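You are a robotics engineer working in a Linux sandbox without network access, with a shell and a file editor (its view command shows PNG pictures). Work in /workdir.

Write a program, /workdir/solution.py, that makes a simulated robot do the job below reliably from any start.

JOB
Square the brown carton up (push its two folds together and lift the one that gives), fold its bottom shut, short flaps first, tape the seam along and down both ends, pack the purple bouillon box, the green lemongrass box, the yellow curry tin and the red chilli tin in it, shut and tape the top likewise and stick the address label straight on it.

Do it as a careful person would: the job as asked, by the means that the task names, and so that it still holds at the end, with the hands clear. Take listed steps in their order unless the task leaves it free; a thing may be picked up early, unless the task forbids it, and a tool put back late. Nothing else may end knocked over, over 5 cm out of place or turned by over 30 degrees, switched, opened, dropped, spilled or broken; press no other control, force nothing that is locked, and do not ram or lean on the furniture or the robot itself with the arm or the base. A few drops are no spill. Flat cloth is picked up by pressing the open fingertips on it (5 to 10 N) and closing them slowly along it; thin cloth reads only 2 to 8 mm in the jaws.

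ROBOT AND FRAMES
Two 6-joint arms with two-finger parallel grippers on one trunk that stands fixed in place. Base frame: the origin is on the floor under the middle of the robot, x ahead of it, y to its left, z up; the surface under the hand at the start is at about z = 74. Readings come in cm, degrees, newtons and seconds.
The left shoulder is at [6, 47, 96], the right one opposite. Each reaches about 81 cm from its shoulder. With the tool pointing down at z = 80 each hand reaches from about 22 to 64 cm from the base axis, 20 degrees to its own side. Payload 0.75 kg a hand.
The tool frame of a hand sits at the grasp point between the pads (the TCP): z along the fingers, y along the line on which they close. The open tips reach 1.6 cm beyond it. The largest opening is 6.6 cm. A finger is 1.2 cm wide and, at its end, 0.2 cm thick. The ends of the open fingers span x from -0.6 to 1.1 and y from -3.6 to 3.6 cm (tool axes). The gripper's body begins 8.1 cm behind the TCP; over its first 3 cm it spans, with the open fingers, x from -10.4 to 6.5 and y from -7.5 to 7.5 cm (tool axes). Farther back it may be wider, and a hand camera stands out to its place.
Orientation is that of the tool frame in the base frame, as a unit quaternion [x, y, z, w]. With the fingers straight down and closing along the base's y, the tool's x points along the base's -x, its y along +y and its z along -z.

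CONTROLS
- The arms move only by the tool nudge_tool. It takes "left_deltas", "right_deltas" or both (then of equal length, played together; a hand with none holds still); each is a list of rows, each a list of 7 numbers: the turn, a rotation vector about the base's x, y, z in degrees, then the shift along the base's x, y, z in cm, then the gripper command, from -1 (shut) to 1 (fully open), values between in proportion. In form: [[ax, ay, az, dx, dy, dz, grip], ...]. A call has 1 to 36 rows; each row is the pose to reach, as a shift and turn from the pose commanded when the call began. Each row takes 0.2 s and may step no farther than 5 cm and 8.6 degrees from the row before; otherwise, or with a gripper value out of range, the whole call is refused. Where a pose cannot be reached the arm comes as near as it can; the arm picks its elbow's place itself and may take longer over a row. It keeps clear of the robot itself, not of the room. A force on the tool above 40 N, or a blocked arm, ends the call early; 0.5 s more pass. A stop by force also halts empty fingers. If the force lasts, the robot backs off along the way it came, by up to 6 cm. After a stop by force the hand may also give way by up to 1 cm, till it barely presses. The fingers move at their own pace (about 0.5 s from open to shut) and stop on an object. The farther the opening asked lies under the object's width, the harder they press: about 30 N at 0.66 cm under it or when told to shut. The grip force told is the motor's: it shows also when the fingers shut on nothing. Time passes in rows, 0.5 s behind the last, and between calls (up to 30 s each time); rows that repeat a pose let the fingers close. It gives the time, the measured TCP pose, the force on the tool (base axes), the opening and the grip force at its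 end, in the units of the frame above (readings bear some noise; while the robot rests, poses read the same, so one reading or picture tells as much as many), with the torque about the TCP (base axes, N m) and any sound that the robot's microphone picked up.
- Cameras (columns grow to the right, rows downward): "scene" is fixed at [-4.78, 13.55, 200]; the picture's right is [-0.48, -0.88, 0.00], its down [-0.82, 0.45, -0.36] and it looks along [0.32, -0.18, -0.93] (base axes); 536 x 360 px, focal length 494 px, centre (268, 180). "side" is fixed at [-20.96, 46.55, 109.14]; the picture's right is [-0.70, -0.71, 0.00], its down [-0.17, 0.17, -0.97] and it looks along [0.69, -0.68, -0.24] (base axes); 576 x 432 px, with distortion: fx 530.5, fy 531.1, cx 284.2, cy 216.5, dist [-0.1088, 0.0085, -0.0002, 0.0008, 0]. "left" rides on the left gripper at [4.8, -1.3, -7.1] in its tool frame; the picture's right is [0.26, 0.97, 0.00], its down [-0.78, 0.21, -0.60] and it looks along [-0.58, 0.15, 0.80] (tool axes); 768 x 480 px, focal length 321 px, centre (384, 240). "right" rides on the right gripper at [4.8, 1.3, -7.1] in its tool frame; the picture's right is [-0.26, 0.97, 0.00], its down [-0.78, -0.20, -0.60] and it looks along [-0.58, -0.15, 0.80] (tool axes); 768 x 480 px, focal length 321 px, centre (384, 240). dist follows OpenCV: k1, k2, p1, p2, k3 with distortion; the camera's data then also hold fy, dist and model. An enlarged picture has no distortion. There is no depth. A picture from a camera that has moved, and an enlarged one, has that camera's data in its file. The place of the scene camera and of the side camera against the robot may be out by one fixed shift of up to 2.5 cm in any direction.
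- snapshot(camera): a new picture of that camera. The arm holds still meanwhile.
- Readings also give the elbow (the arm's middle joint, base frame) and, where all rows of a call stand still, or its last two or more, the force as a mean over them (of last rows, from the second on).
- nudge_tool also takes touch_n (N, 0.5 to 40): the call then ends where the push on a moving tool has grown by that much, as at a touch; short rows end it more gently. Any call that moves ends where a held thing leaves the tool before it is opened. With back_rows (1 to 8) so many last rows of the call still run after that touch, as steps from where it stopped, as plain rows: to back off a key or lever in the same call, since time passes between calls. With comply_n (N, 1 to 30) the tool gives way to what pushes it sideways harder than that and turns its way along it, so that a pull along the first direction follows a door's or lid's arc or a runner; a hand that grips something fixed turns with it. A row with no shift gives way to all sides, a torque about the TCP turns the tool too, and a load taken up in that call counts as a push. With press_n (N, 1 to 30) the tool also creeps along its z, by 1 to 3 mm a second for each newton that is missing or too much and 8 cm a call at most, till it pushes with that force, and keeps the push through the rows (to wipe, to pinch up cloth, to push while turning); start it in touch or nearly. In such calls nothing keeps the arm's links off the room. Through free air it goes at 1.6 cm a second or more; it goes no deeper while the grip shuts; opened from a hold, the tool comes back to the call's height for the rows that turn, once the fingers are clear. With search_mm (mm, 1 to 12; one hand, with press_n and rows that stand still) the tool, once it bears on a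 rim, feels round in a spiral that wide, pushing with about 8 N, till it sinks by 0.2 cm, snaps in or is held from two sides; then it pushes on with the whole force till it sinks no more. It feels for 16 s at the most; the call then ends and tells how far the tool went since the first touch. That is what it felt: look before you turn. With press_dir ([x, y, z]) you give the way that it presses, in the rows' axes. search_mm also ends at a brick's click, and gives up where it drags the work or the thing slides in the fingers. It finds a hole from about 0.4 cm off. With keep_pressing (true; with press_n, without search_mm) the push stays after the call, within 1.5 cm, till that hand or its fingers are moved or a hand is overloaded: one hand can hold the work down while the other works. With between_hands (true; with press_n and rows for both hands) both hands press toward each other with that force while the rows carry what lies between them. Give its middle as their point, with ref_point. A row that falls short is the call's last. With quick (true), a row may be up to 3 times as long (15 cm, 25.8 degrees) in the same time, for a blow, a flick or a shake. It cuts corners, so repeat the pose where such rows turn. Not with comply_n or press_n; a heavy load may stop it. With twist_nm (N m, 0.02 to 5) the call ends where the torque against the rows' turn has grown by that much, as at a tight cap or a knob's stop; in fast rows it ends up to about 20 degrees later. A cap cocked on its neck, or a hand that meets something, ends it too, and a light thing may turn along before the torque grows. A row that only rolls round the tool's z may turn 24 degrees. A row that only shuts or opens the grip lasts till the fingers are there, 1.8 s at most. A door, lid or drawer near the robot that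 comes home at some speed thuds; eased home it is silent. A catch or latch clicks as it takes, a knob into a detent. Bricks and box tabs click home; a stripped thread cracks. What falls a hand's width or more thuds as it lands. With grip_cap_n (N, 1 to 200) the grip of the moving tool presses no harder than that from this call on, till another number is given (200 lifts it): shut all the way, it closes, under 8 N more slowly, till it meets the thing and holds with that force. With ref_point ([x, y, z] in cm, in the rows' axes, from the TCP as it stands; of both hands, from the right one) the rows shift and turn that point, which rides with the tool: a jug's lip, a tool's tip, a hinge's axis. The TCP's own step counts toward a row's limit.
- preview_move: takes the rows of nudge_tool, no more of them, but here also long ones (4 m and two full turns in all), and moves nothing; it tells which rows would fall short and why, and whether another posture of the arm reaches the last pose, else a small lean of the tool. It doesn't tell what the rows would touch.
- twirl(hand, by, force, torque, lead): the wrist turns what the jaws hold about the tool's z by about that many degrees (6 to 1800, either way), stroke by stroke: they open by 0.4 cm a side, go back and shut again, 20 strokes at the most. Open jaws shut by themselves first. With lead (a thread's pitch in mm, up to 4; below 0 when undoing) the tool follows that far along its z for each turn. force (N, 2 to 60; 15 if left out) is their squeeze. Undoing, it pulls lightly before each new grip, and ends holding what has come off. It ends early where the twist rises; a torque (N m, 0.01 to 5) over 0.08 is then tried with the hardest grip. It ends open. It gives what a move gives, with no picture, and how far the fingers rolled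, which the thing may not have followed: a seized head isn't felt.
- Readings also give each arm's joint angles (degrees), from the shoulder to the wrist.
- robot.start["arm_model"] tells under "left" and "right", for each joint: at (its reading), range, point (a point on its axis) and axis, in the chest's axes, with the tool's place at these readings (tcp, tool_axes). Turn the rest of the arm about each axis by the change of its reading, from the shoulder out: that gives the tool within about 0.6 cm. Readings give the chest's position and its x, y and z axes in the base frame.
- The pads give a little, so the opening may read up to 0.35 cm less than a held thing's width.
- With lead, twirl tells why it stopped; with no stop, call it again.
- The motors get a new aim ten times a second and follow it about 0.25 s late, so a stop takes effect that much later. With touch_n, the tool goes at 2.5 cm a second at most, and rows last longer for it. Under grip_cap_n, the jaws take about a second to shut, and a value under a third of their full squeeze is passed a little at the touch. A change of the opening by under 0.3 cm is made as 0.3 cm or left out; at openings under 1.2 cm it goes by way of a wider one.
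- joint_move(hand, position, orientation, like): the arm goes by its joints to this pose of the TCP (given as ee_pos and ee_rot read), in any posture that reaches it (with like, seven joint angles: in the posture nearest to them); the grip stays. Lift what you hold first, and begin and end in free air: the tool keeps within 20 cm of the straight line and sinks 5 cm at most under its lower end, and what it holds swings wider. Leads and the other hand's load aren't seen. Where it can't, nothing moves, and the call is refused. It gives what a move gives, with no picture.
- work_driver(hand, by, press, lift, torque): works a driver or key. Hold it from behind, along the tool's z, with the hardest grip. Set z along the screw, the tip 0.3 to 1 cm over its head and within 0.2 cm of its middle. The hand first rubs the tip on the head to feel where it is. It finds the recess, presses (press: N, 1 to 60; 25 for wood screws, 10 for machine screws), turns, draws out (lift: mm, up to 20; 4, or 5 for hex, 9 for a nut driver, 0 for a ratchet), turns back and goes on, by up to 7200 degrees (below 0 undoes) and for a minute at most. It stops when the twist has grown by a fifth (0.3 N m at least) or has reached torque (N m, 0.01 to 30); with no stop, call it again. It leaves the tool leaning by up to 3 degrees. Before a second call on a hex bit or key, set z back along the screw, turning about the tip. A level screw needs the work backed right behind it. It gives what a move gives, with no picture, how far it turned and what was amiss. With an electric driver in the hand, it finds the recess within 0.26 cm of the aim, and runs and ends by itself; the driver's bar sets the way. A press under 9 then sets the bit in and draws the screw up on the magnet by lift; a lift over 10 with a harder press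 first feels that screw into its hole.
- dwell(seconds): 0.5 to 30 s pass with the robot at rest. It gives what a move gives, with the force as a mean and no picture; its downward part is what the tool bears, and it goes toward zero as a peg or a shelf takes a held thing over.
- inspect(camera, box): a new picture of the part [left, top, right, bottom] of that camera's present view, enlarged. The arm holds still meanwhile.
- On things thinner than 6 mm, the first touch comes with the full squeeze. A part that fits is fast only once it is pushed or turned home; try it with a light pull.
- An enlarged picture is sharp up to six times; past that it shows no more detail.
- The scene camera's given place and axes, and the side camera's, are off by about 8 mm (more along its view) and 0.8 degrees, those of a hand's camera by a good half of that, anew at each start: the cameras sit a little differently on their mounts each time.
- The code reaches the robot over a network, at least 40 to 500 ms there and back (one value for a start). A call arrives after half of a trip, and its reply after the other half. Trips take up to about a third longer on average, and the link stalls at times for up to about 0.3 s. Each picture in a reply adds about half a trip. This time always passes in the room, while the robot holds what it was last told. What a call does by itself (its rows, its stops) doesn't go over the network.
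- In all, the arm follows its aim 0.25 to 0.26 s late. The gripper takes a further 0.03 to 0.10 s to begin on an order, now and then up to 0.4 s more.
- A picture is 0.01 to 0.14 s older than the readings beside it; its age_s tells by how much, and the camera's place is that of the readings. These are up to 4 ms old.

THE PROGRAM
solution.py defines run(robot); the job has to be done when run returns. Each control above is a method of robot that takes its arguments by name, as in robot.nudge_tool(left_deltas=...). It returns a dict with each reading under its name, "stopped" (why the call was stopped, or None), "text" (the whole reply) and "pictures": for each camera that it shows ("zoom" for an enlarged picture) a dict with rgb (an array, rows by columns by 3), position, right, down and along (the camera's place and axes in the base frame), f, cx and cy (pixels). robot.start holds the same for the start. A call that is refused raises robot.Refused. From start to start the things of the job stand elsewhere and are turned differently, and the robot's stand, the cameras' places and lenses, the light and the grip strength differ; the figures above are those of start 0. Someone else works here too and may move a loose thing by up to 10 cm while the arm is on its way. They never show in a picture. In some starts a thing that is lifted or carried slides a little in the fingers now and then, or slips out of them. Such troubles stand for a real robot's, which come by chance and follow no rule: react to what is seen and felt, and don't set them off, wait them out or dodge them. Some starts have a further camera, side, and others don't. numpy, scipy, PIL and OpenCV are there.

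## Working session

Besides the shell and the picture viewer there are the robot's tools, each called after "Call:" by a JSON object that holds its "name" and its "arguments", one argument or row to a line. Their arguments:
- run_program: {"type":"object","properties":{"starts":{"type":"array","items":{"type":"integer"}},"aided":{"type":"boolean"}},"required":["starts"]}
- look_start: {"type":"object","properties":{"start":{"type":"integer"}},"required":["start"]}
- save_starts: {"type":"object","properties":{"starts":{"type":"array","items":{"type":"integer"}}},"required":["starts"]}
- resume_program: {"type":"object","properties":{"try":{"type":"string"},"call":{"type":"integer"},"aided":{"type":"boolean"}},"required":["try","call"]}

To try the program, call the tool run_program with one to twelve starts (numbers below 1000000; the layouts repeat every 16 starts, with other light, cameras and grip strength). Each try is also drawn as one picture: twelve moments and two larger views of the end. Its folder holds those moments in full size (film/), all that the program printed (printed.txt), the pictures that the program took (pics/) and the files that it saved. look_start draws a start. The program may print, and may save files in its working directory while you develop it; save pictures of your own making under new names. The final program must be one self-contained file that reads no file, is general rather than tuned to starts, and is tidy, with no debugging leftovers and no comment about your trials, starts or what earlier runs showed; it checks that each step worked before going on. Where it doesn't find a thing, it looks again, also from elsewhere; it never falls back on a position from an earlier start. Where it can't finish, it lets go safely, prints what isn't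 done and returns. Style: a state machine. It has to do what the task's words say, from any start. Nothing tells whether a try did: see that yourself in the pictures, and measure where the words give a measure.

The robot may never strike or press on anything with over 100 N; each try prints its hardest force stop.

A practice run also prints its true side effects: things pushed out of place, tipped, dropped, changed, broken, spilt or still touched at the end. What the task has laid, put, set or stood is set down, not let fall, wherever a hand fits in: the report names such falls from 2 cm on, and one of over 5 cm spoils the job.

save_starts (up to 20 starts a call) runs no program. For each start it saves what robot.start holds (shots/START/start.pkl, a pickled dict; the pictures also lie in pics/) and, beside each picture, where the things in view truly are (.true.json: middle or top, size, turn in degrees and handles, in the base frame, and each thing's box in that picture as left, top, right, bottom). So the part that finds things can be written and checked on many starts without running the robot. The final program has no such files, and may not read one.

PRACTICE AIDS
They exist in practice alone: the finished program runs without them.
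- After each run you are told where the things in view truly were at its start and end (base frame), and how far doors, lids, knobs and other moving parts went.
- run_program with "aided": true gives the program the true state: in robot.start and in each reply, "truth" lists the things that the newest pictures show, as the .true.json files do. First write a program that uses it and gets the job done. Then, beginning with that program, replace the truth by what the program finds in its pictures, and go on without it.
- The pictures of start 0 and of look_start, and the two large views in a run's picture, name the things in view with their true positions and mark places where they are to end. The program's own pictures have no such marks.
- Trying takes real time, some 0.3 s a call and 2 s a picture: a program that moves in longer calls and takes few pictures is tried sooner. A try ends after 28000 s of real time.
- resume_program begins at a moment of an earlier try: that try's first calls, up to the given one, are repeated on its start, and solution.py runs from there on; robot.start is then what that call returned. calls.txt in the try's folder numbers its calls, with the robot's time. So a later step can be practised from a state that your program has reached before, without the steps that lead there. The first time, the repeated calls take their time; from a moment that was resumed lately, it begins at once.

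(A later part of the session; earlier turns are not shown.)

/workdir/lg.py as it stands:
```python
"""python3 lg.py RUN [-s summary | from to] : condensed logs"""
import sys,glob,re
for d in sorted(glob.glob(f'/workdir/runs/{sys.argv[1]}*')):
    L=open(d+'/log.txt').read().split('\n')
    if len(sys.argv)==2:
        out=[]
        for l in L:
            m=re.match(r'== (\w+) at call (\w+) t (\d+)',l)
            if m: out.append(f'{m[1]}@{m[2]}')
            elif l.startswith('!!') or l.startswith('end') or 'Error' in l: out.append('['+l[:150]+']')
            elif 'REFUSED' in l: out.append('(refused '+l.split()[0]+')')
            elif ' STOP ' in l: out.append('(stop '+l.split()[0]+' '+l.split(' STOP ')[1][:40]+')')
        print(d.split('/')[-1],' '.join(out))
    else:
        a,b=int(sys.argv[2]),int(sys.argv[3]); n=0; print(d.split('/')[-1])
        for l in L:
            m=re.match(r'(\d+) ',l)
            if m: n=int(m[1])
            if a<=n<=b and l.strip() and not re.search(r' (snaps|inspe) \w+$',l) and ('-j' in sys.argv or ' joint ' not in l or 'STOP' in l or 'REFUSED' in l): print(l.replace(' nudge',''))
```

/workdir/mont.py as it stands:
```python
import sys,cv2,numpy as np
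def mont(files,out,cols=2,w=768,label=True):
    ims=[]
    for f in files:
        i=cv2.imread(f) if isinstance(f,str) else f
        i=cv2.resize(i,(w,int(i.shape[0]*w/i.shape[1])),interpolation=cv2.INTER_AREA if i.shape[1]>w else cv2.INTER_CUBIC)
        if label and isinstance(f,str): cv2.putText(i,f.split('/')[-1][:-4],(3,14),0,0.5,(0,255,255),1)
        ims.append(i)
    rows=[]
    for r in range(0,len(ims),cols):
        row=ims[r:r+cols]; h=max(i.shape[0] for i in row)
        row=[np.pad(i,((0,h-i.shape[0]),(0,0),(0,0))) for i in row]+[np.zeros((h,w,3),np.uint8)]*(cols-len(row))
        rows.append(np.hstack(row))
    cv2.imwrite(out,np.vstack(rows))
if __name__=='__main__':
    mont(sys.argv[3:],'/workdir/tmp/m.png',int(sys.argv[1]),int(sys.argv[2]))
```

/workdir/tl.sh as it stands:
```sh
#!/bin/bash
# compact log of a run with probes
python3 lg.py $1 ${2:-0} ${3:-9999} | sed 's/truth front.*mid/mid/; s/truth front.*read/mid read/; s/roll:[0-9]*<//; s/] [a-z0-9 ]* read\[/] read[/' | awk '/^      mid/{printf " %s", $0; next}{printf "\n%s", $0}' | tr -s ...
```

Call:
{"name": "run_program", "arguments": {
  "starts": [121,123,124,126,129,131,120,122],
  "aided": true
}}

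```text
start 121: the program ran to its end; ended at 682 s after 411 calls; force stops 0; side effects: none; picture: runs/144_start121/film.png
truly, at the start (base frame, cm): brown carton middle [48.3, -12.5, 74.2], turned -102.0 degrees; purple bouillon box middle [27.0, -9.3, 75.6], turned -124.0 degrees; brown carton inside top [43.9, -11.6, 81.8], turned -102.0 degrees; green lemongrass box middle [29.4, 8.9, 75.7], turned 153.0 degrees; yellow curry tin middle [44.8, 7.2, 75.9], turned -115.0 degrees; red chilli tin middle [36.9, 17.5, 75.8], turned 82.0 degrees; address label middle [56.7, 9.0, 81.5], turned -103.0 degrees; brown carton back bottom flap middle [36.5, -25.3, 75.1], turned to 0.0 degrees (shut 90.0, open 0.0); brown carton front bottom flap middle [39.6, -10.6, 74.2], turned to 0.0 degrees (shut 90.0, open 0.0); brown carton right bottom flap middle [36.1, -28.8, 74.4], turned to -0.0 degrees (shut 90.0, open 0.0); brown carton back wall middle [45.2, -27.2, 75.1], turned to 178.0 degrees (shut 90.0, open 0.0); brown carton left bottom flap middle [40.7, -7.3, 74.8], turned to 0.0 degrees (shut 90.0, open 0.0); brown carton left wall middle [49.0, -9.1, 74.8], turned to 2.0 degrees (shut 90.0, open 0.0); brown carton back top flap middle [53.9, -29.0, 75.1], turned to 0.0 degrees (shut 90.0, open 0.0); brown carton front top flap middle [57.0, -14.3, 74.2], turned to 0.0 degrees (shut 90.0, open 0.0); brown carton left top flap middle [57.3, -10.8, 74.8], turned to 0.0 degrees (shut 90.0, open 0.0)
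truly, at the end (base frame, cm): brown carton middle [36.0, -18.9, 86.6], turned -44.0 degrees; purple bouillon box middle [27.7, 17.9, 75.6], turned -180.0 degrees; brown carton inside top [41.3, -13.3, 91.1], turned -44.0 degrees; green lemongrass box middle [29.4, 8.9, 75.7], turned 153.0 degrees; yellow curry tin middle [44.8, 7.2, 75.9], turned -115.0 degrees; red chilli tin middle [36.9, 17.5, 75.8], turned 82.0 degrees; address label middle [56.7, 9.0, 81.5], turned -103.0 degrees; wooden leg middle [36.1, -68.2, 78.0], turned -90.0 degrees; wooden leg middle [36.1, -73.8, 78.0], turned -90.0 degrees; wooden leg middle [36.1, -79.4, 78.0], turned -90.0 degrees; thumb nut middle [29.1, -66.3, 74.6], turned -90.0 degrees; thumb nut middle [29.1, -71.9, 74.6], turned -90.0 degrees; wooden leg middle [36.1, -85.0, 78.0], turned -90.0 degrees; thumb nut middle [29.1, -77.5, 74.6], turned -90.0 degrees; steel drip dish middle [48.8, -69.0, 75.0], turned -89.0 degrees; snuffer lid middle [27.1, -85.4, 75.1], turned -90.0 degrees
truly, parts that move: brown carton back bottom flap turns from 90 (shut) to 0 (open) degrees: 0 at the start, -27.3 to 90.4 on the way, 53.3 at the end; brown carton front bottom flap turns from 90 (shut) to 0 (open) degrees: 0 at the start, -1.5 to 90.3 on the way, 53.3 at the end; brown carton right bottom flap turns from 90 (shut) to 0 (open) degrees: -0 at the start, -0.1 to 155.6 on the way, 93.5 at the end; brown carton back wall turns from 90 (shut) to 0 (open) degrees: 178 at the start, 45 to 178 on the way, 92.5 at the end; brown carton left bottom flap turns from 90 (shut) to 0 (open) degrees: 0 at the start, 0 to 153.1 on the way, 91.2 at the end; brown carton left wall turns from 90 (shut) to 0 (open) degrees: 2 at the start, 2 to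 135 on the way, 87.5 at the end; brown carton back top flap turns from 90 (shut) to 0 (open) degrees: 0 at the start, -0.6 to 1.6 on the way, 0.3 at the end; brown carton front top flap turns from 90 (shut) to 0 (open) degrees: 0 at the start, 0 to 11.2 on the way, 1.4 at the end
fetch_gun: TEST DROP 1 row 8 of 39
fetch_gun: TEST DROP 2 row 37 of 39
find_gun: missed the gun's handle
find_gun: missed the gun's handle
find_gun: missed the gun's handle
find_gun: missed the gun's handle
find_gun: missed the gun's handle
find_gun: missed the gun's handle
Not done: tape its bottom, pack the goods, fold its top, tape its top, stick the label on, put the gun back.

start 123: the program ran to its end; ended at 426 s after 326 calls; force stops 3, the hardest at 40 N; side effects: st nut tipped; st nut on the floor; st nut was pushed out of place; st leg was pushed out of place; st nut was pushed out of place; st leg was pushed out of place; picture: runs/144_start123/film.png
truly, at the start (base frame, cm): brown carton middle [36.9, -10.5, 74.2], turned -75.0 degrees; purple bouillon box middle [36.1, 9.2, 75.6], turned -2.0 degrees; brown carton inside top [32.5, -11.6, 81.8], turned -75.0 degrees; green lemongrass box middle [32.8, 19.5, 75.7], turned -74.0 degrees; yellow curry tin middle [52.4, 10.1, 75.9], turned -25.0 degrees; red chilli tin middle [51.6, 21.8, 75.8], turned 17.0 degrees; address label middle [63.4, 15.3, 81.5], turned -101.0 degrees; brown carton left bottom flap middle [27.8, -9.2, 74.8], turned to 0.0 degrees (shut 90.0, open 0.0); brown carton front bottom flap middle [28.3, -12.7, 74.2], turned to 0.0 degrees (shut 90.0, open 0.0); brown carton left wall middle [36.0, -7.1, 74.8], turned to 2.0 degrees (shut 90.0, open 0.0); brown carton back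 bottom flap middle [32.1, -27.2, 75.1], turned to 0.0 degrees (shut 90.0, open 0.0); brown carton back wall middle [40.7, -25.0, 75.1], turned to 178.0 degrees (shut 90.0, open 0.0); brown carton left top flap middle [44.2, -4.9, 74.8], turned to 0.0 degrees (shut 90.0, open 0.0); brown carton front top flap middle [45.5, -8.2, 74.2], turned to 0.0 degrees (shut 90.0, open 0.0); brown carton right bottom flap middle [33.3, -30.5, 74.4], turned to -0.0 degrees (shut 90.0, open 0.0); brown carton right wall middle [41.6, -28.4, 74.4], turned to 2.0 degrees (shut 90.0, open 0.0)
truly, at the end (base frame, cm): brown carton middle [35.7, -19.8, 86.6], turned -38.0 degrees; purple bouillon box middle [36.1, 9.2, 75.6], turned -2.0 degrees; brown carton inside top [40.5, -13.7, 91.1], turned -38.0 degrees; green lemongrass box middle [32.8, 19.5, 75.7], turned -74.0 degrees; yellow curry tin middle [52.4, 10.1, 75.9], turned -25.0 degrees; red chilli tin middle [51.6, 21.8, 75.8], turned 17.0 degrees; address label middle [63.4, 15.3, 81.5], turned -101.0 degrees; wooden leg middle [41.8, -71.9, 78.0], turned 149.0 degrees; wooden leg middle [42.4, -68.9, 78.0], turned 13.0 degrees; wooden leg middle [41.1, -74.4, 78.0], turned -90.0 degrees; wooden leg middle [41.1, -80.0, 78.0], turned -90.0 degrees; thumb nut middle [34.1, -73.0, 74.6], turned -92.0 degrees; thumb nut middle [30.5, -63.4, 74.6], turned -161.0 degrees; green dip pot middle [31.2, 57.2, 75.8], turned -90.0 degrees; thumb nut middle [40.6, -85.7, 74.6], turned -90.0 degrees; broth cup lid middle [38.4, 53.0, 75.4], turned -90.0 degrees
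truly, parts that move: brown carton left bottom flap turns from 90 (shut) to 0 (open) degrees: 0 at the start, 0 to 155 on the way, 92 at the end; brown carton front bottom flap turns from 90 (shut) to 0 (open) degrees: 0 at the start, -1.5 to 90.4 on the way, 53.2 at the end; brown carton left wall turns from 90 (shut) to 0 (open) degrees: 2 at the start, 2 to 135 on the way, 87.4 at the end; brown carton back bottom flap turns from 90 (shut) to 0 (open) degrees: 0 at the start, -26.5 to 90.5 on the way, 53.3 at the end; brown carton back wall turns from 90 (shut) to 0 (open) degrees: 178 at the start, 45 to 178 on the way, 92.6 at the end; brown carton left top flap turns from 90 (shut) to 0 (open) degrees: 0 at the start, 0 to 0 on the way, -0 at the end; brown carton front top flap turns from 90 (shut) to 0 (open) degrees: 0 at the start, -0.1 to 9.1 on the way, 1.1 at the end; brown carton right bottom flap turns from 90 (shut) to 0 (open) degrees: -0 at the start, -0.1 to 159.1 on the way, 96.4 at the end
return_gun: TEST DROP 1 row 23 of 32
find_gun: stopped in row 19 (right hand): the force on the tool passed its limit at 40 N (the readings are from after the stop); the commanded pose is now the measured one
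find_gun: the tape gun is not where it was
find_gun: the tape gun is not where it was
find_gun: stopped in row 22 (right hand): the force on the tool passed its limit at 40 N (the readings are from after the stop); the commanded pose is now the measured one
find_gun: stopped in row 6 (right hand): the force on the tool passed its limit at 40 N (the readings are from after the stop); the commanded pose is now the measured one
LOST at drop 1

start 124: the program ran to its end; ended at 740 s after 508 calls; force stops 0; side effects: st nut tipped; st leg tipped; st leg was pushed out of place; st nut was pushed out of place; picture: runs/144_start124/film.png
truly, at the start (base frame, cm): brown carton middle [44.7, -16.9, 74.2], turned -100.0 degrees; purple bouillon box middle [27.9, 3.5, 75.6], turned -11.0 degrees; brown carton inside top [40.3, -16.2, 81.8], turned -100.0 degrees; green lemongrass box middle [28.2, 14.9, 75.7], turned -58.0 degrees; yellow curry tin middle [42.8, 2.9, 75.9], turned -108.0 degrees; red chilli tin middle [41.8, 12.6, 75.8], turned 168.0 degrees; address label middle [52.9, 11.5, 81.5], turned -93.0 degrees; brown carton front bottom flap middle [35.9, -15.5, 74.2], turned to 0.0 degrees (shut 90.0, open 0.0); brown carton back bottom flap middle [33.4, -30.3, 75.1], turned to 0.0 degrees (shut 90.0, open 0.0); brown carton left bottom flap middle [36.9, -12.1, 74.8], turned to 0.0 degrees (shut 90.0, open 0.0); brown carton back wall middle [42.2, -31.7, 75.1], turned to 178.0 degrees (shut 90.0, open 0.0); brown carton left wall middle [45.2, -13.5, 74.8], turned to 2.0 degrees (shut 90.0, open 0.0); brown carton front top flap middle [53.4, -18.4, 74.2], turned to 0.0 degrees (shut 90.0, open 0.0); brown carton left top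 flap middle [53.6, -14.9, 74.8], turned to 0.0 degrees (shut 90.0, open 0.0); brown carton back top flap middle [50.9, -33.2, 75.1], turned to 0.0 degrees (shut 90.0, open 0.0); blue toothpick holder middle [26.2, 28.5, 76.9], turned -90.0 degrees
truly, at the end (base frame, cm): brown carton middle [36.4, -8.9, 86.6], turned -75.0 degrees; purple bouillon box middle [27.9, 3.5, 75.6], turned -11.0 degrees; brown carton inside top [43.8, -6.9, 91.1], turned -75.0 degrees; green lemongrass box middle [28.2, 14.9, 75.7], turned -58.0 degrees; yellow curry tin middle [42.4, 7.3, 75.9], turned -90.0 degrees; red chilli tin middle [41.8, 12.6, 75.8], turned 168.0 degrees; address label middle [52.9, 11.5, 81.5], turned -93.0 degrees; wooden leg middle [36.1, -73.8, 78.0], turned -90.0 degrees; wooden leg middle [36.1, -79.4, 78.0], turned -90.0 degrees; thumb nut middle [29.5, -64.6, 75.2], turned -28.0 degrees; thumb nut middle [29.1, -71.9, 74.6], turned -90.0 degrees; wooden leg middle [29.0, -74.8, 75.0], turned -84.0 degrees; wooden leg middle [36.1, -85.0, 78.0], turned -90.0 degrees; thumb nut middle [29.1, -77.5, 74.6], turned -90.0 degrees; snuffer lid middle [27.1, -85.4, 75.1], turned -90.0 degrees; green dip pot middle [26.2, 52.2, 75.8], turned -90.0 degrees
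truly, parts that move: brown carton front bottom flap turns from 90 (shut) to 0 (open) degrees: 0 at the start, -0.3 to 90.3 on the way, 52.8 at the end; brown carton back bottom flap turns from 90 (shut) to 0 (open) degrees: 0 at the start, -28.1 to 90.3 on the way, 42.8 at the end; brown carton left bottom flap turns from 90 (shut) to 0 (open) degrees: 0 at the start, 0 to 151.3 on the way, 88.8 at the end; brown carton back wall turns from 90 (shut) to 0 (open) degrees: 178 at the start, 45 to 178 on the way, 92.5 at the end; brown carton left wall turns from 90 (shut) to 0 (open) degrees: 2 at the start, 2 to 135 on the way, 87.5 at the end; brown carton front top flap turns from 90 (shut) to 0 (open) degrees: 0 at the start, 0 to 8.9 on the way, 1.4 at the end; brown carton left top flap turns from 90 (shut) to 0 (open) degrees: 0 at the start, 0 to 0.8 on the way, 0.8 at the end; brown carton back top flap turns from 90 (shut) to 0 (open) degrees: 0 at the start, -0.9 to 1.3 on the way, -0.3 at the end
return_gun: TEST DROP 1 row 22 of 51
fetch_gun: TEST DROP 2 row 43 of 53
return_gun: TEST DROP 3 row 5 of 46
return_gun: TEST DROP 4 row 6 of 46
ALL RESCUED

start 126: the program ran to its end; ended at 639 s after 421 calls; force stops 0; side effects: st dish was pushed out of place; picture: runs/144_start126/film.png
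truly, at the start (base frame, cm): brown carton middle [45.7, -15.0, 74.2], turned -107.0 degrees; purple bouillon box middle [33.1, 17.8, 75.6], turned -164.0 degrees; brown carton inside top [41.4, -13.7, 81.8], turned -107.0 degrees; green lemongrass box middle [38.8, 5.1, 75.7], turned -9.0 degrees; yellow curry tin middle [50.1, 3.6, 75.9], turned 94.0 degrees; red chilli tin middle [54.8, 19.6, 75.8], turned -161.0 degrees; address label middle [59.1, 6.7, 81.5], turned -92.0 degrees; blue toothpick holder middle [31.2, 33.5, 76.9], turned -90.0 degrees; brown carton front bottom flap middle [37.2, -12.4, 74.2], turned to 0.0 degrees (shut 90.0, open 0.0); brown carton left bottom flap middle [38.6, -9.2, 74.8], turned to 0.0 degrees (shut 90.0, open 0.0); black pepper shaker middle [38.4, 36.5, 76.8], turned -90.0 degrees; brown carton back bottom flap middle [32.9, -26.8, 75.1], turned to 0.0 degrees (shut 90.0, open 0.0); brown carton left wall middle [46.7, -11.6, 74.8], turned to 2.0 degrees (shut 90.0, open 0.0); label feeder middle [61.7, 6.6, 77.7], turned -92.0 degrees; brown carton back wall middle [41.4, -29.3, 75.1], turned to 178.0 degrees (shut 90.0, open 0.0); small sherry glass middle [31.2, 40.5, 76.8], turned -90.0 degrees
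truly, at the end (base frame, cm): brown carton middle [34.0, -20.3, 86.6], turned -42.0 degrees; purple bouillon box middle [33.1, 17.8, 75.6], turned -164.0 degrees; brown carton inside top [39.1, -14.6, 91.1], turned -42.0 degrees; green lemongrass box middle [38.8, 5.1, 75.7], turned -9.0 degrees; yellow curry tin middle [50.2, 5.5, 75.9], turned 94.0 degrees; red chilli tin middle [54.8, 19.6, 75.8], turned -161.0 degrees; address label middle [59.1, 6.7, 81.5], turned -92.0 degrees; wooden leg middle [41.1, -68.8, 78.0], turned -90.0 degrees; wooden leg middle [41.1, -74.4, 78.0], turned -90.0 degrees; wooden leg middle [41.1, -63.2, 78.0], turned -90.0 degrees; wooden leg middle [41.1, -80.0, 78.0], turned -90.0 degrees; thumb nut middle [34.1, -66.9, 74.6], turned -90.0 degrees; thumb nut middle [34.1, -72.5, 74.6], turned -90.0 degrees; thumb nut middle [34.1, -61.3, 74.6], turned -90.0 degrees; snuffer lid middle [32.1, -80.4, 75.1], turned -90.0 degrees; thumb nut middle [40.6, -85.7, 74.6], turned -90.0 degrees
truly, parts that move: brown carton front bottom flap turns from 90 (shut) to 0 (open) degrees: 0 at the start, -1.5 to 90.4 on the way, 53.2 at the end; brown carton left bottom flap turns from 90 (shut) to 0 (open) degrees: 0 at the start, 0 to 154.3 on the way, 93 at the end; brown carton back bottom flap turns from 90 (shut) to 0 (open) degrees: 0 at the start, -26.3 to 90.4 on the way, 53.3 at the end; brown carton left wall turns from 90 (shut) to 0 (open) degrees: 2 at the start, 2 to 135 on the way, 87.5 at the end; brown carton back wall turns from 90 (shut) to 0 (open) degrees: 178 at the start, 45 to 178 on the way, 92.5 at the end; brown carton left top flap turns from 90 (shut) to 0 (open) degrees: 0 at the start, -0.1 to 0 on the way, -0.1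 at the end; brown carton front top flap turns from 90 (shut) to 0 (open) degrees: 0 at the start, 0 to 9.2 on the way, 0.5 at the end; brown carton back top flap turns from 90 (shut) to 0 (open) degrees: 0 at the start, 0 to 1.2 on the way, 1.2 at the end
fetch_gun: TEST DROP 1 row 3 of 53
fetch_gun: TEST DROP 2 row 50 of 52
return_gun: TEST DROP 3 row 10 of 46
find_gun: missed the gun's handle
fetch_gun: TEST DROP 4 row 11 of 51
ALL RESCUED

start 129: the program ran to its end; ended at 565 s after 381 calls; force stops 1, the hardest at 40 N; side effects: none; picture: runs/144_start129/film.png
truly, at the start (base frame, cm): brown carton middle [32.5, -17.5, 74.2], turned -98.0 degrees; purple bouillon box middle [30.4, 2.6, 75.6], turned 13.0 degrees; brown carton inside top [28.1, -16.9, 81.8], turned -98.0 degrees; green lemongrass box middle [33.7, 12.2, 75.7], turned -3.0 degrees; yellow curry tin middle [43.0, 2.7, 75.9], turned -91.0 degrees; red chilli tin middle [45.0, 14.2, 75.8], turned 139.0 degrees; address label middle [57.8, 9.5, 81.5], turned -85.0 degrees; blue toothpick holder middle [26.2, 28.5, 76.9], turned -90.0 degrees; brown carton left top flap middle [41.4, -15.1, 74.8], turned to 0.0 degrees (shut 90.0, open 0.0); brown carton left wall middle [33.0, -14.0, 74.8], turned to 2.0 degrees (shut 90.0, open 0.0); brown carton front top flap middle [41.3, -18.7, 74.2], turned to 0.0 degrees (shut 90.0, open 0.0); black pepper shaker middle [33.4, 31.5, 76.8], turned -90.0 degrees; brown carton back top flap middle [39.3, -33.5, 75.1], turned to 0.0 degrees (shut 90.0, open 0.0); brown carton back wall middle [30.5, -32.3, 75.1], turned to 178.0 degrees (shut 90.0, open 0.0); brown carton left bottom flap middle [24.6, -12.8, 74.8], turned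 to 0.0 degrees (shut 90.0, open 0.0); brown carton front bottom flap middle [23.7, -16.2, 74.2], turned to 0.0 degrees (shut 90.0, open 0.0)
truly, at the end (base frame, cm): brown carton middle [51.1, -5.1, 93.8], turned -21.0 degrees; purple bouillon box middle [30.4, 2.6, 75.6], turned 13.0 degrees; brown carton inside top [53.9, 2.3, 89.9], turned -21.0 degrees; green lemongrass box middle [33.7, 12.2, 75.7], turned -3.0 degrees; yellow curry tin middle [51.2, 17.4, 75.9], turned -124.0 degrees; red chilli tin middle [45.0, 14.2, 75.8], turned 139.0 degrees; address label middle [57.8, 9.5, 81.5], turned -85.0 degrees; wooden leg middle [36.1, -79.4, 78.0], turned -90.0 degrees; wooden leg middle [36.1, -85.0, 78.0], turned -90.0 degrees; green dip pot middle [26.2, 52.2, 75.8], turned -90.0 degrees; snuffer lid middle [27.1, -85.4, 75.1], turned -90.0 degrees; steel drip dish middle [49.6, -68.5, 75.0], turned -90.0 degrees; red tape gun middle [36.3, -40.7, 78.9], turned -24.0 degrees; broth cup lid middle [33.4, 48.0, 75.4], turned -90.0 degrees; thumb nut middle [35.6, -90.7, 74.6], turned -90.0 degrees; black support ring middle [50.1, -84.5, 74.5], turned -90.0 degrees
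truly, parts that move: brown carton left top flap turns from 90 (shut) to 0 (open) degrees: 0 at the start, 0 to 0 on the way, -0 at the end; brown carton left wall turns from 90 (shut) to 0 (open) degrees: 2 at the start, 2 to 135 on the way, 87.4 at the end; brown carton front top flap turns from 90 (shut) to 0 (open) degrees: 0 at the start, 0 to 10.6 on the way, 0.7 at the end; brown carton back top flap turns from 90 (shut) to 0 (open) degrees: 0 at the start, -0.1 to 1.6 on the way, 1.4 at the end; brown carton back wall turns from 90 (shut) to 0 (open) degrees: 178 at the start, 45 to 178 on the way, 92.6 at the end; brown carton left bottom flap turns from 90 (shut) to 0 (open) degrees: 0 at the start, 0 to 154 on the way, 91 at the end; brown carton front bottom flap turns from 90 (shut) to 0 (open) degrees: 0 at the start, -1.5 to 90.3 on the way, 52.9 at the end; brown carton right top flap turns from 90 (shut) to 0 (open) degrees: -0 at the start, -0 to 1.4 on the way, 1.4 at the end
fetch_gun: TEST DROP 1 row 18 of 55
return_gun: TEST DROP 2 row 47 of 50
find_gun: the carton does not look as it should
find_gun: the carton does not look as it should
find_gun: the carton does not look as it should
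find_gun: stopped in row 5 (right hand): the force on the tool passed its limit at 40 N (the readings are from after the stop); the commanded pose is now the measured one
find_gun: the carton does not look as it should
find_gun: the carton does not look as it should
Not done: tape its bottom, pack the goods, fold its top, tape its top, stick the label on, put the gun back.

start 131: the program ran to its end; ended at 637 s after 428 calls; force stops 0; side effects: none; picture: runs/144_start131/film.png
truly, at the start (base frame, cm): brown carton middle [37.2, -6.6, 74.2], turned -88.0 degrees; purple bouillon box middle [46.4, 21.8, 75.6], turned 165.0 degrees; brown carton inside top [32.7, -6.7, 81.8], turned -88.0 degrees; green lemongrass box middle [31.7, 21.8, 75.7], turned -159.0 degrees; yellow curry tin middle [35.4, 10.9, 75.9], turned 41.0 degrees; red chilli tin middle [56.0, -1.8, 75.8], turned 156.0 degrees; address label middle [58.0, 18.8, 81.5], turned -80.0 degrees; brown carton left wall middle [37.1, -3.0, 74.8], turned to 2.0 degrees (shut 90.0, open 0.0); brown carton left bottom flap middle [28.6, -3.3, 74.8], turned to 0.0 degrees (shut 90.0, open 0.0); brown carton front bottom flap middle [28.3, -6.8, 74.2], turned to 0.0 degrees (shut 90.0, open 0.0); brown carton back wall middle [37.7, -21.5, 75.1], turned to 178.0 degrees (shut 90.0, open 0.0); brown carton back bottom flap middle [28.8, -21.8, 75.1], turned to 0.0 degrees (shut 90.0, open 0.0); brown carton left top flap middle [45.6, -2.8, 74.8], turned to 0.0 degrees (shut 90.0, open 0.0); brown carton front top flap middle [46.1, -6.3, 74.2], turned to 0.0 degrees (shut 90.0, open 0.0); brown carton right wall middle [37.8, -25.1, 74.4], turned to 2.0 degrees (shut 90.0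, open 0.0); brown carton back top flap middle [46.6, -21.2, 75.1], turned to 0.0 degrees (shut 90.0, open 0.0)
truly, at the end (base frame, cm): brown carton middle [34.6, -19.2, 86.6], turned -44.0 degrees; purple bouillon box middle [46.4, 21.8, 75.6], turned 165.0 degrees; brown carton inside top [40.0, -13.7, 91.1], turned -44.0 degrees; green lemongrass box middle [31.7, 21.8, 75.7], turned -159.0 degrees; yellow curry tin middle [35.4, 11.5, 75.9], turned 36.0 degrees; red chilli tin middle [45.0, 11.3, 75.8], turned -164.0 degrees; address label middle [58.0, 18.8, 81.5], turned -80.0 degrees; wooden leg middle [36.1, -58.2, 78.0], turned -90.0 degrees; green dip pot middle [26.2, 62.2, 75.8], turned -90.0 degrees; broth cup lid middle [33.4, 58.0, 75.4], turned -90.0 degrees; thumb nut middle [29.1, -56.3, 74.6], turned -90.0 degrees; yellow dip pot middle [26.2, 53.5, 75.8], turned -90.0 degrees; white salt shaker middle [33.4, 49.0, 76.8], turned -90.0 degrees; black support ring middle [50.1, -74.5, 74.5], turned -90.0 degrees; steel drip dish middle [49.6, -58.5, 75.0], turned -90.0 degrees; small sherry glass middle [26.2, 45.5, 76.8], turned -90.0 degrees
truly, parts that move: brown carton left wall turns from 90 (shut) to 0 (open) degrees: 2 at the start, 2 to 135 on the way, 87.4 at the end; brown carton left bottom flap turns from 90 (shut) to 0 (open) degrees: 0 at the start, 0 to 154.3 on the way, 91.6 at the end; brown carton front bottom flap turns from 90 (shut) to 0 (open) degrees: 0 at the start, 0 to 90.3 on the way, 53.2 at the end; brown carton back wall turns from 90 (shut) to 0 (open) degrees: 178 at the start, 45 to 178 on the way, 92.6 at the end; brown carton back bottom flap turns from 90 (shut) to 0 (open) degrees: 0 at the start, -31.8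 to 90.5 on the way, 53.3 at the end; brown carton left top flap turns from 90 (shut) to 0 (open) degrees: 0 at the start, 0 to 0 on the way, 0 at the end; brown carton front top flap turns from 90 (shut) to 0 (open) degrees: 0 at the start, 0 to 10.9 on the way, 1.1 at the end; brown carton right wall turns from 90 (shut) to 0 (open) degrees: 2 at the start, 2 to 89.3 on the way, 87.4 at the end
return_gun: TEST DROP 1 row 26 of 33
fetch_gun: TEST DROP 2 row 7 of 41
find_gun: the tape gun is not where it was
find_gun: the tape gun is not where it was
find_gun: felt nothing where a surface should be
LOST at drop 2

start 120: the program ran to its end; ended at 426 s after 309 calls; force stops 2, the hardest at 43 N; side effects: kit gun on the floor; picture: runs/144_start120/film.png
truly, at the start (base frame, cm): purple bouillon box middle [36.5, 14.4, 75.6], turned 177.0 degrees; brown carton inside top [38.8, -3.4, 81.8], turned -76.0 degrees; green lemongrass box middle [39.8, 23.9, 75.7], turned 159.0 degrees; yellow curry tin middle [52.4, 16.5, 75.9], turned -108.0 degrees; red chilli tin middle [52.5, 27.1, 75.8], turned 156.0 degrees; address label middle [62.8, 21.5, 81.5], turned -105.0 degrees; brown carton back bottom flap middle [38.0, -19.0, 75.1], turned to 0.0 degrees (shut 90.0, open 0.0); brown carton back wall middle [46.6, -17.0, 75.1], turned to 178.0 degrees (shut 90.0, open 0.0); brown carton right bottom flap middle [39.2, -22.4, 74.4], turned to -0.0 degrees (shut 90.0, open 0.0); brown carton front bottom flap middle [34.5, -4.5, 74.2], turned to 0.0 degrees (shut 90.0, open 0.0); black pepper shaker middle [43.4, 46.5, 76.8], turned -90.0 degrees; brown carton right wall middle [47.5, -20.4, 74.4], turned to 2.0 degrees (shut 90.0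, open 0.0); blue toothpick holder middle [36.2, 43.5, 76.9], turned -90.0 degrees; brown carton left bottom flap middle [34.1, -1.0, 74.8], turned to 0.0 degrees (shut 90.0, open 0.0); brown carton left wall middle [42.3, 1.0, 74.8], turned to 2.0 degrees (shut 90.0, open 0.0); brown carton back top flap middle [55.3, -14.9, 75.1], turned to 0.0 degrees (shut 90.0, open 0.0)
truly, at the end (base frame, cm): brown carton middle [36.8, -19.8, 86.6], turned -41.0 degrees; purple bouillon box middle [36.5, 14.4, 75.6], turned 177.0 degrees; brown carton inside top [41.9, -14.1, 91.1], turned -41.0 degrees; green lemongrass box middle [39.8, 23.9, 75.7], turned 159.0 degrees; yellow curry tin middle [52.4, 16.5, 75.9], turned -108.0 degrees; red chilli tin middle [52.5, 27.1, 75.8], turned 156.0 degrees; address label middle [62.8, 21.5, 81.5], turned -105.0 degrees; green dip pot middle [36.2, 67.2, 75.8], turned -90.0 degrees; wooden leg middle [46.1, -70.0, 78.0], turned -90.0 degrees; wooden leg middle [46.1, -64.4, 78.0], turned -90.0 degrees; snuffer lid middle [37.1, -70.4, 75.1], turned -90.0 degrees; yellow dip pot middle [36.2, 58.5, 75.8], turned -90.0 degrees; thumb nut middle [39.1, -62.5, 74.6], turned -90.0 degrees; brass flame cover middle [38.1, -78.8, 74.9], turned -90.0 degrees; wooden leg middle [46.1, -58.8, 78.0], turned -90.0 degrees; broth cup lid middle [43.4, 63.0, 75.4], turned -90.0 degrees
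truly, parts that move: brown carton back bottom flap turns from 90 (shut) to 0 (open) degrees: 0 at the start, -27.4 to 90.5 on the way, 53.3 at the end; brown carton back wall turns from 90 (shut) to 0 (open) degrees: 178 at the start, 45 to 178 on the way, 92.6 at the end; brown carton right bottom flap turns from 90 (shut) to 0 (open) degrees: -0 at the start, -0 to 157.8 on the way, 95.6 at the end; brown carton front bottom flap turns from 90 (shut) to 0 (open) degrees: 0 at the start, 0 to 90.3 on the way, 53.2 at the end; brown carton right wall turns from 90 (shut) to 0 (open) degrees: 2 at the start, 2 to 89 on the way, 87.4 at the end; brown carton left bottom flap turns from 90 (shut) to 0 (open) degrees: 0 at the start, 0 to 155.1 on the way, 91.7 at the end; brown carton left wall turns from 90 (shut) to 0 (open) degrees: 2 at the start, 2 to 135 on the way, 87.4 at the end; brown carton back top flap turns from 90 (shut) to 0 (open) degrees: 0 at the start, -1.7 to 1.6 on the way, -0.1 at the end
fetch_gun: stopped in row 6 (right hand): the force on the tool passed its limit at 43 N (the readings are from after the stop); the commanded pose is now the measured one
fetch_gun: stopped in row 5 (right hand): the force on the tool passed its limit at 40 N (the readings are from after the stop); the commanded pose is now the measured one
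fetch_gun: TEST DROP 3 row 4 of 43
find_gun: stopped in row 9 (right hand): the held thing left the tool; the commanded pose is now the measured one
fetch_gun: TEST DROP 4 row 10 of 43
LOST at drop 4

start 122: the program ran to its end; ended at 606 s after 406 calls; force stops 0; side effects: none; picture: runs/144_start122/film.png
truly, at the start (base frame, cm): purple bouillon box middle [28.0, 6.3, 75.6], turned -37.0 degrees; brown carton inside top [28.8, -19.2, 81.8], turned -61.0 degrees; green lemongrass box middle [30.4, 16.5, 75.7], turned 3.0 degrees; yellow curry tin middle [50.6, 1.6, 75.9], turned 10.0 degrees; red chilli tin middle [39.7, 4.4, 75.8], turned 39.0 degrees; address label middle [57.0, 13.5, 81.5], turned -88.0 degrees; brown carton back wall middle [39.9, -30.2, 75.1], turned to 178.0 degrees (shut 90.0, open 0.0); brown carton left wall middle [31.0, -13.9, 74.8], turned to 2.0 degrees (shut 90.0, open 0.0); green dip pot middle [26.2, 52.2, 75.8], turned -90.0 degrees; brown carton back top flap middle [47.7, -25.9, 75.1], turned to 0.0 degrees (shut 90.0, open 0.0); brown carton front top flap middle [40.5, -12.8, 74.2], turned to 0.0 degrees (shut 90.0, open 0.0); brown carton back bottom flap middle [32.1, -34.4, 75.1], turned to 0.0 degrees (shut 90.0, open 0.0); brown carton front bottom flap middle [24.9, -21.3, 74.2], turned to 0.0 degrees (shut 90.0, open 0.0); brown carton left top flap middle [38.5, -9.9, 74.8], turned to 0.0 degrees (shut 90.0, open 0.0); brown carton left bottom flap middle [23.6, -18.0, 74.8], turned to 0.0 degrees (shut 90.0, open 0.0); brown carton right wall middle [41.6, -33.3, 74.4], turned to 2.0 degrees (shut 90.0, open 0.0)
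truly, at the end (base frame, cm): brown carton middle [51.8, -2.3, 93.7], turned -31.0 degrees; purple bouillon box middle [28.0, 6.3, 75.6], turned -37.0 degrees; brown carton inside top [55.8, 4.5, 89.5], turned -31.0 degrees; green lemongrass box middle [30.4, 16.5, 75.7], turned 3.0 degrees; yellow curry tin middle [52.1, 8.5, 75.9], turned 9.0 degrees; red chilli tin middle [39.5, 4.8, 75.8], turned 42.0 degrees; address label middle [57.0, 13.5, 81.5], turned -88.0 degrees; wooden leg middle [36.1, -79.4, 78.0], turned -90.0 degrees; wooden leg middle [36.1, -85.0, 78.0], turned -90.0 degrees; snuffer lid middle [27.1, -85.4, 75.1], turned -90.0 degrees; steel drip dish middle [49.6, -68.5, 75.0], turned -90.0 degrees; green dip pot middle [26.2, 52.2, 75.8], turned -90.0 degrees; thumb nut middle [35.6, -90.7, 74.6], turned -90.0 degrees; broth cup lid middle [33.4, 48.0, 75.4], turned -90.0 degrees; black support ring middle [50.1, -84.5, 74.5], turned -90.0 degrees; brass flame cover middle [28.1, -93.8, 74.9], turned -90.0 degrees
truly, parts that move: brown carton back wall turns from 90 (shut) to 0 (open) degrees: 178 at the start, 45 to 178 on the way, 92.6 at the end; brown carton left wall turns from 90 (shut) to 0 (open) degrees: 2 at the start, 2 to 135 on the way, 87.4 at the end; brown carton back top flap turns from 90 (shut) to 0 (open) degrees: 0 at the start, -1.7 to 1.7 on the way, 0.8 at the end; brown carton front top flap turns from 90 (shut) to 0 (open) degrees: 0 at the start, -1.3 to 10.5 on the way, 0.8 at the end; brown carton back bottom flap turns from 90 (shut) to 0 (open) degrees: 0 at the start, -29.7 to 90.4 on the way, 46.1 at the end; brown carton front bottom flap turns from 90 (shut) to 0 (open) degrees: 0 at the start, -0.3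 to 90.3 on the way, 53.2 at the end; brown carton left top flap turns from 90 (shut) to 0 (open) degrees: 0 at the start, 0 to 0 on the way, -0 at the end; brown carton left bottom flap turns from 90 (shut) to 0 (open) degrees: 0 at the start, 0 to 153.7 on the way, 90.6 at the end
return_gun: TEST DROP 1 row 12 of 46
return_gun: TEST DROP 2 row 4 of 46
find_gun: the carton does not look as it should
find_gun: the carton does not look as it should
find_gun: the carton does not look as it should
find_gun: the carton does not look as it should
find_gun: the carton does not look as it should
find_gun: the carton does not look as it should
Not done: tape its bottom, pack the goods, fold its top, tape its top, stick the label on, put the gun back.
```

```bash
cd /workdir; R=144_start120; grep '^==' runs/$R/log.txt | tail -12 | tr '\n' ';'; n=$(grep -m1 '== fetch_gun' runs/$R/log.txt | awk '{print $5}'); ./tl.sh $R $n $((n+12)) 220 | cut -c1-220; echo; R=141_start120;  n=$(grep -m1 '== fetch_gun' runs/$R/log.txt | awk '{print $5}'); ./tl.sh $R $n $((n+12)) 220 | cut -c1-220; ls runs/144_start120 | grep trouble | tr '\n' ' '
```

```text
== hold_shut at call 196 t 271 cpu 10;== fetch_gun at call 201 t 279 cpu 10;== find_gun at call 219 t 299 cpu 11;== hold_shut at call 219 t 299 cpu 11;== fetch_gun at call 224 t 307 cpu 11;== find_gun at call 243 t 330 cpu 12;== find_gun at call 258 t 347 cpu 13;== find_gun at call 271 t 376 cpu 15;== hold_shut at call 272 t 379 cpu 15;== fetch_gun at call 279 t 388 cpu 16;== find_gun at call 298 t 412 cpu 16;== hold_shut at call 309 t 426 cpu 20;
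144_start120
 fit 180_043 card share 0.72 n 310 x[41.3 -16. -40.2 87.2 90. 90. 90. 90. 2.1 -1.7 -0.1 0.2] sd 0.04 mid[41.1 -16.1 86.6] b90 f90 l92 r96 sq87
== fetch_gun at call 178 t 251 cpu 9
 fit 182_044 red share 0.81 n 109 x[49.5 -33.5 6.9] sd 0.06 | tin [52.5, 27.1, 75.8] 156.0 t0
183 253s fetch_gun:1776<fetch_gun:2288 R1 tip[33.2 -69.7 105.1] lag[0.1 -0 -0 ] a0 F[0 -1 -4] w6.57
 fit 185_045 red share 0.97 n 83 x[49.5 -33.6 7.2] sd 0.11 | tin [52.5, 27.1, 75.8] 156.0 t0 | gun [49.3, -33.8, 76.9] 7.0 t0
186 258s fetch_gun:1779<fetch_gun:2288 R7 tip[46.8 -34.6 82 ] lag[-1.7 -1.4 -6.6] a5 F[-4 -1 3] w6.57 STOP stopped in row 6 (right hand): the force on the tool passed its limit at 43 N (the readings are from after the st
 fetch_gun:2288 fetch_gun:1779 move:329 move:441 play:2282 play:422 mid[ 42. -15.1 86.6] b88 f86 l92 r96 sq87
!! fetch_gun: stopped in row 6 (right hand): the force on the tool passed its limit at 43 N (the readings are from after the stop); the commanded pose is now the measured one
190 259s clear:1330<let_go:1345 R2 tip[47.1 -34.6 82.3] lag[-0.3 0 -0.3] a1 F[-0 -1 -4] w6.57



141_start120
 fit 197_047 card share 0.72 n 308 x[41.4 -15.4 -44. 87.3 90. 90. 90. 90. 2.3 -2.1 0.5 0. ] sd 0.04 mid[41.2 -15.3 86.6] b90 f90 l90 r95 sq87
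== fetch_gun at call 195 t 274 cpu 13
 fit 199_048 red share 0.80 n 107 x[49.5 -33.5 6.9] sd 0.06 | tin [52.5, 27.1, 75.8] 156.0 t0
200 276s fetch_gun:1765 R1 tip[33.2 -69.7 105.1] lag[0 -0 -0.1] a0 F[2 -2 -1] w6.61
 fit 202_049 red share 0.97 n 83 x[49.5 -33.6 7.2] sd 0.11 | tin [52.5, 27.1, 75.8] 156.0 t0 | gun [49.3, -33.8, 76.9] 7.0 t0
203 281s fetch_gun:1768 R7 tip[45.2 -36 75.4] lag[-0.2 0 -0 ] a0 F[0 0 2] w6.61
204 283s fetch_gun:1769 R2 tip[45.1 -36.1 75.4] lag[-0.1 0.1 0 ] a0 F[3 0 5] w2.17
205 291s fetch_gun:1775 R36 tip[43.5 -34.9 115.2] lag[0.4 0.1 -0.2] a1 F[10 3 3] w2.17
206 293s fetch_gun:1775 R7 tip[53.5 -29.8 112.5] lag[0.4 -0 0.6] a1 F[0 1 -1] w2.17
== hang_gun at call 206 t 293 cpu 14
207 295s hang_gun:1784 R7 tip[56 -27.7 111.5] lag[0.2 -0.1 0.9] a1 F[-10 -2 -9] w2.17

f187_trouble_scene.jpg f188_trouble_left.jpg f189_trouble_right.jpg f210_trouble_scene.jpg f211_trouble_left.jpg f212_trouble_right.jpg f235_trouble_scene.jpg f236_trouble_left.jpg f237_trouble_right.jpg f253_trouble_scene.jpg f254_trouble_left.jpg f255_trouble_right.jpg f290_trouble_scene.jpg f291_trouble_left.jpg f292_trouble_right.jpg 
```

```bash
cd /workdir; R=runs/144_start120; python3 mont.py 3 640 $R/f187_trouble_scene.jpg $R/f188_trouble_left.jpg $R/f189_trouble_right.jpg $R/f253_trouble_scene.jpg $R/f290_trouble_scene.jpg $R/f292_trouble_right.jpg; for r in runs/141_* runs/139_start1{08,09,10,11,16,17,18,19}; do echo -n "$(basename $r) "; grep -A12 -m1 '== fetch_gun' $r/log.txt | grep -m1 ' red share' | sed -E 's/.*x\[([^]]*)\].*/\1/'; done
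```

```text
141_start120 49.5 -33.5 6.9
141_start121 47.1 -46.9 -9.3
141_start122 38.4 -51.5 9.5
141_start123 46.4 -41.9 -6. 
141_start124 54.6 -53.2 -3.6
141_start125 54.8 -58.3 2.9
141_start126 54.5 -48.4 0.8
141_start127 40.4 -49. -2.1
141_start128 49.7 -53.5 -9.6
141_start129 47. -54.6 -6.1
141_start130 45.8 -48.7 -6.9
141_start131 38. -42.1 -1.8
139_start108 54.7 -53.3 -3.6
139_start109 54.6 -58.4 2.5
139_start110 54.3 -48.5 1. 
139_start111 40.5 -49.2 -2.1
139_start116 43.4 -43.5 7.8
139_start117 43.1 -45.2 9.2
139_start118 44.2 -40.4 0.2
139_start119 
```

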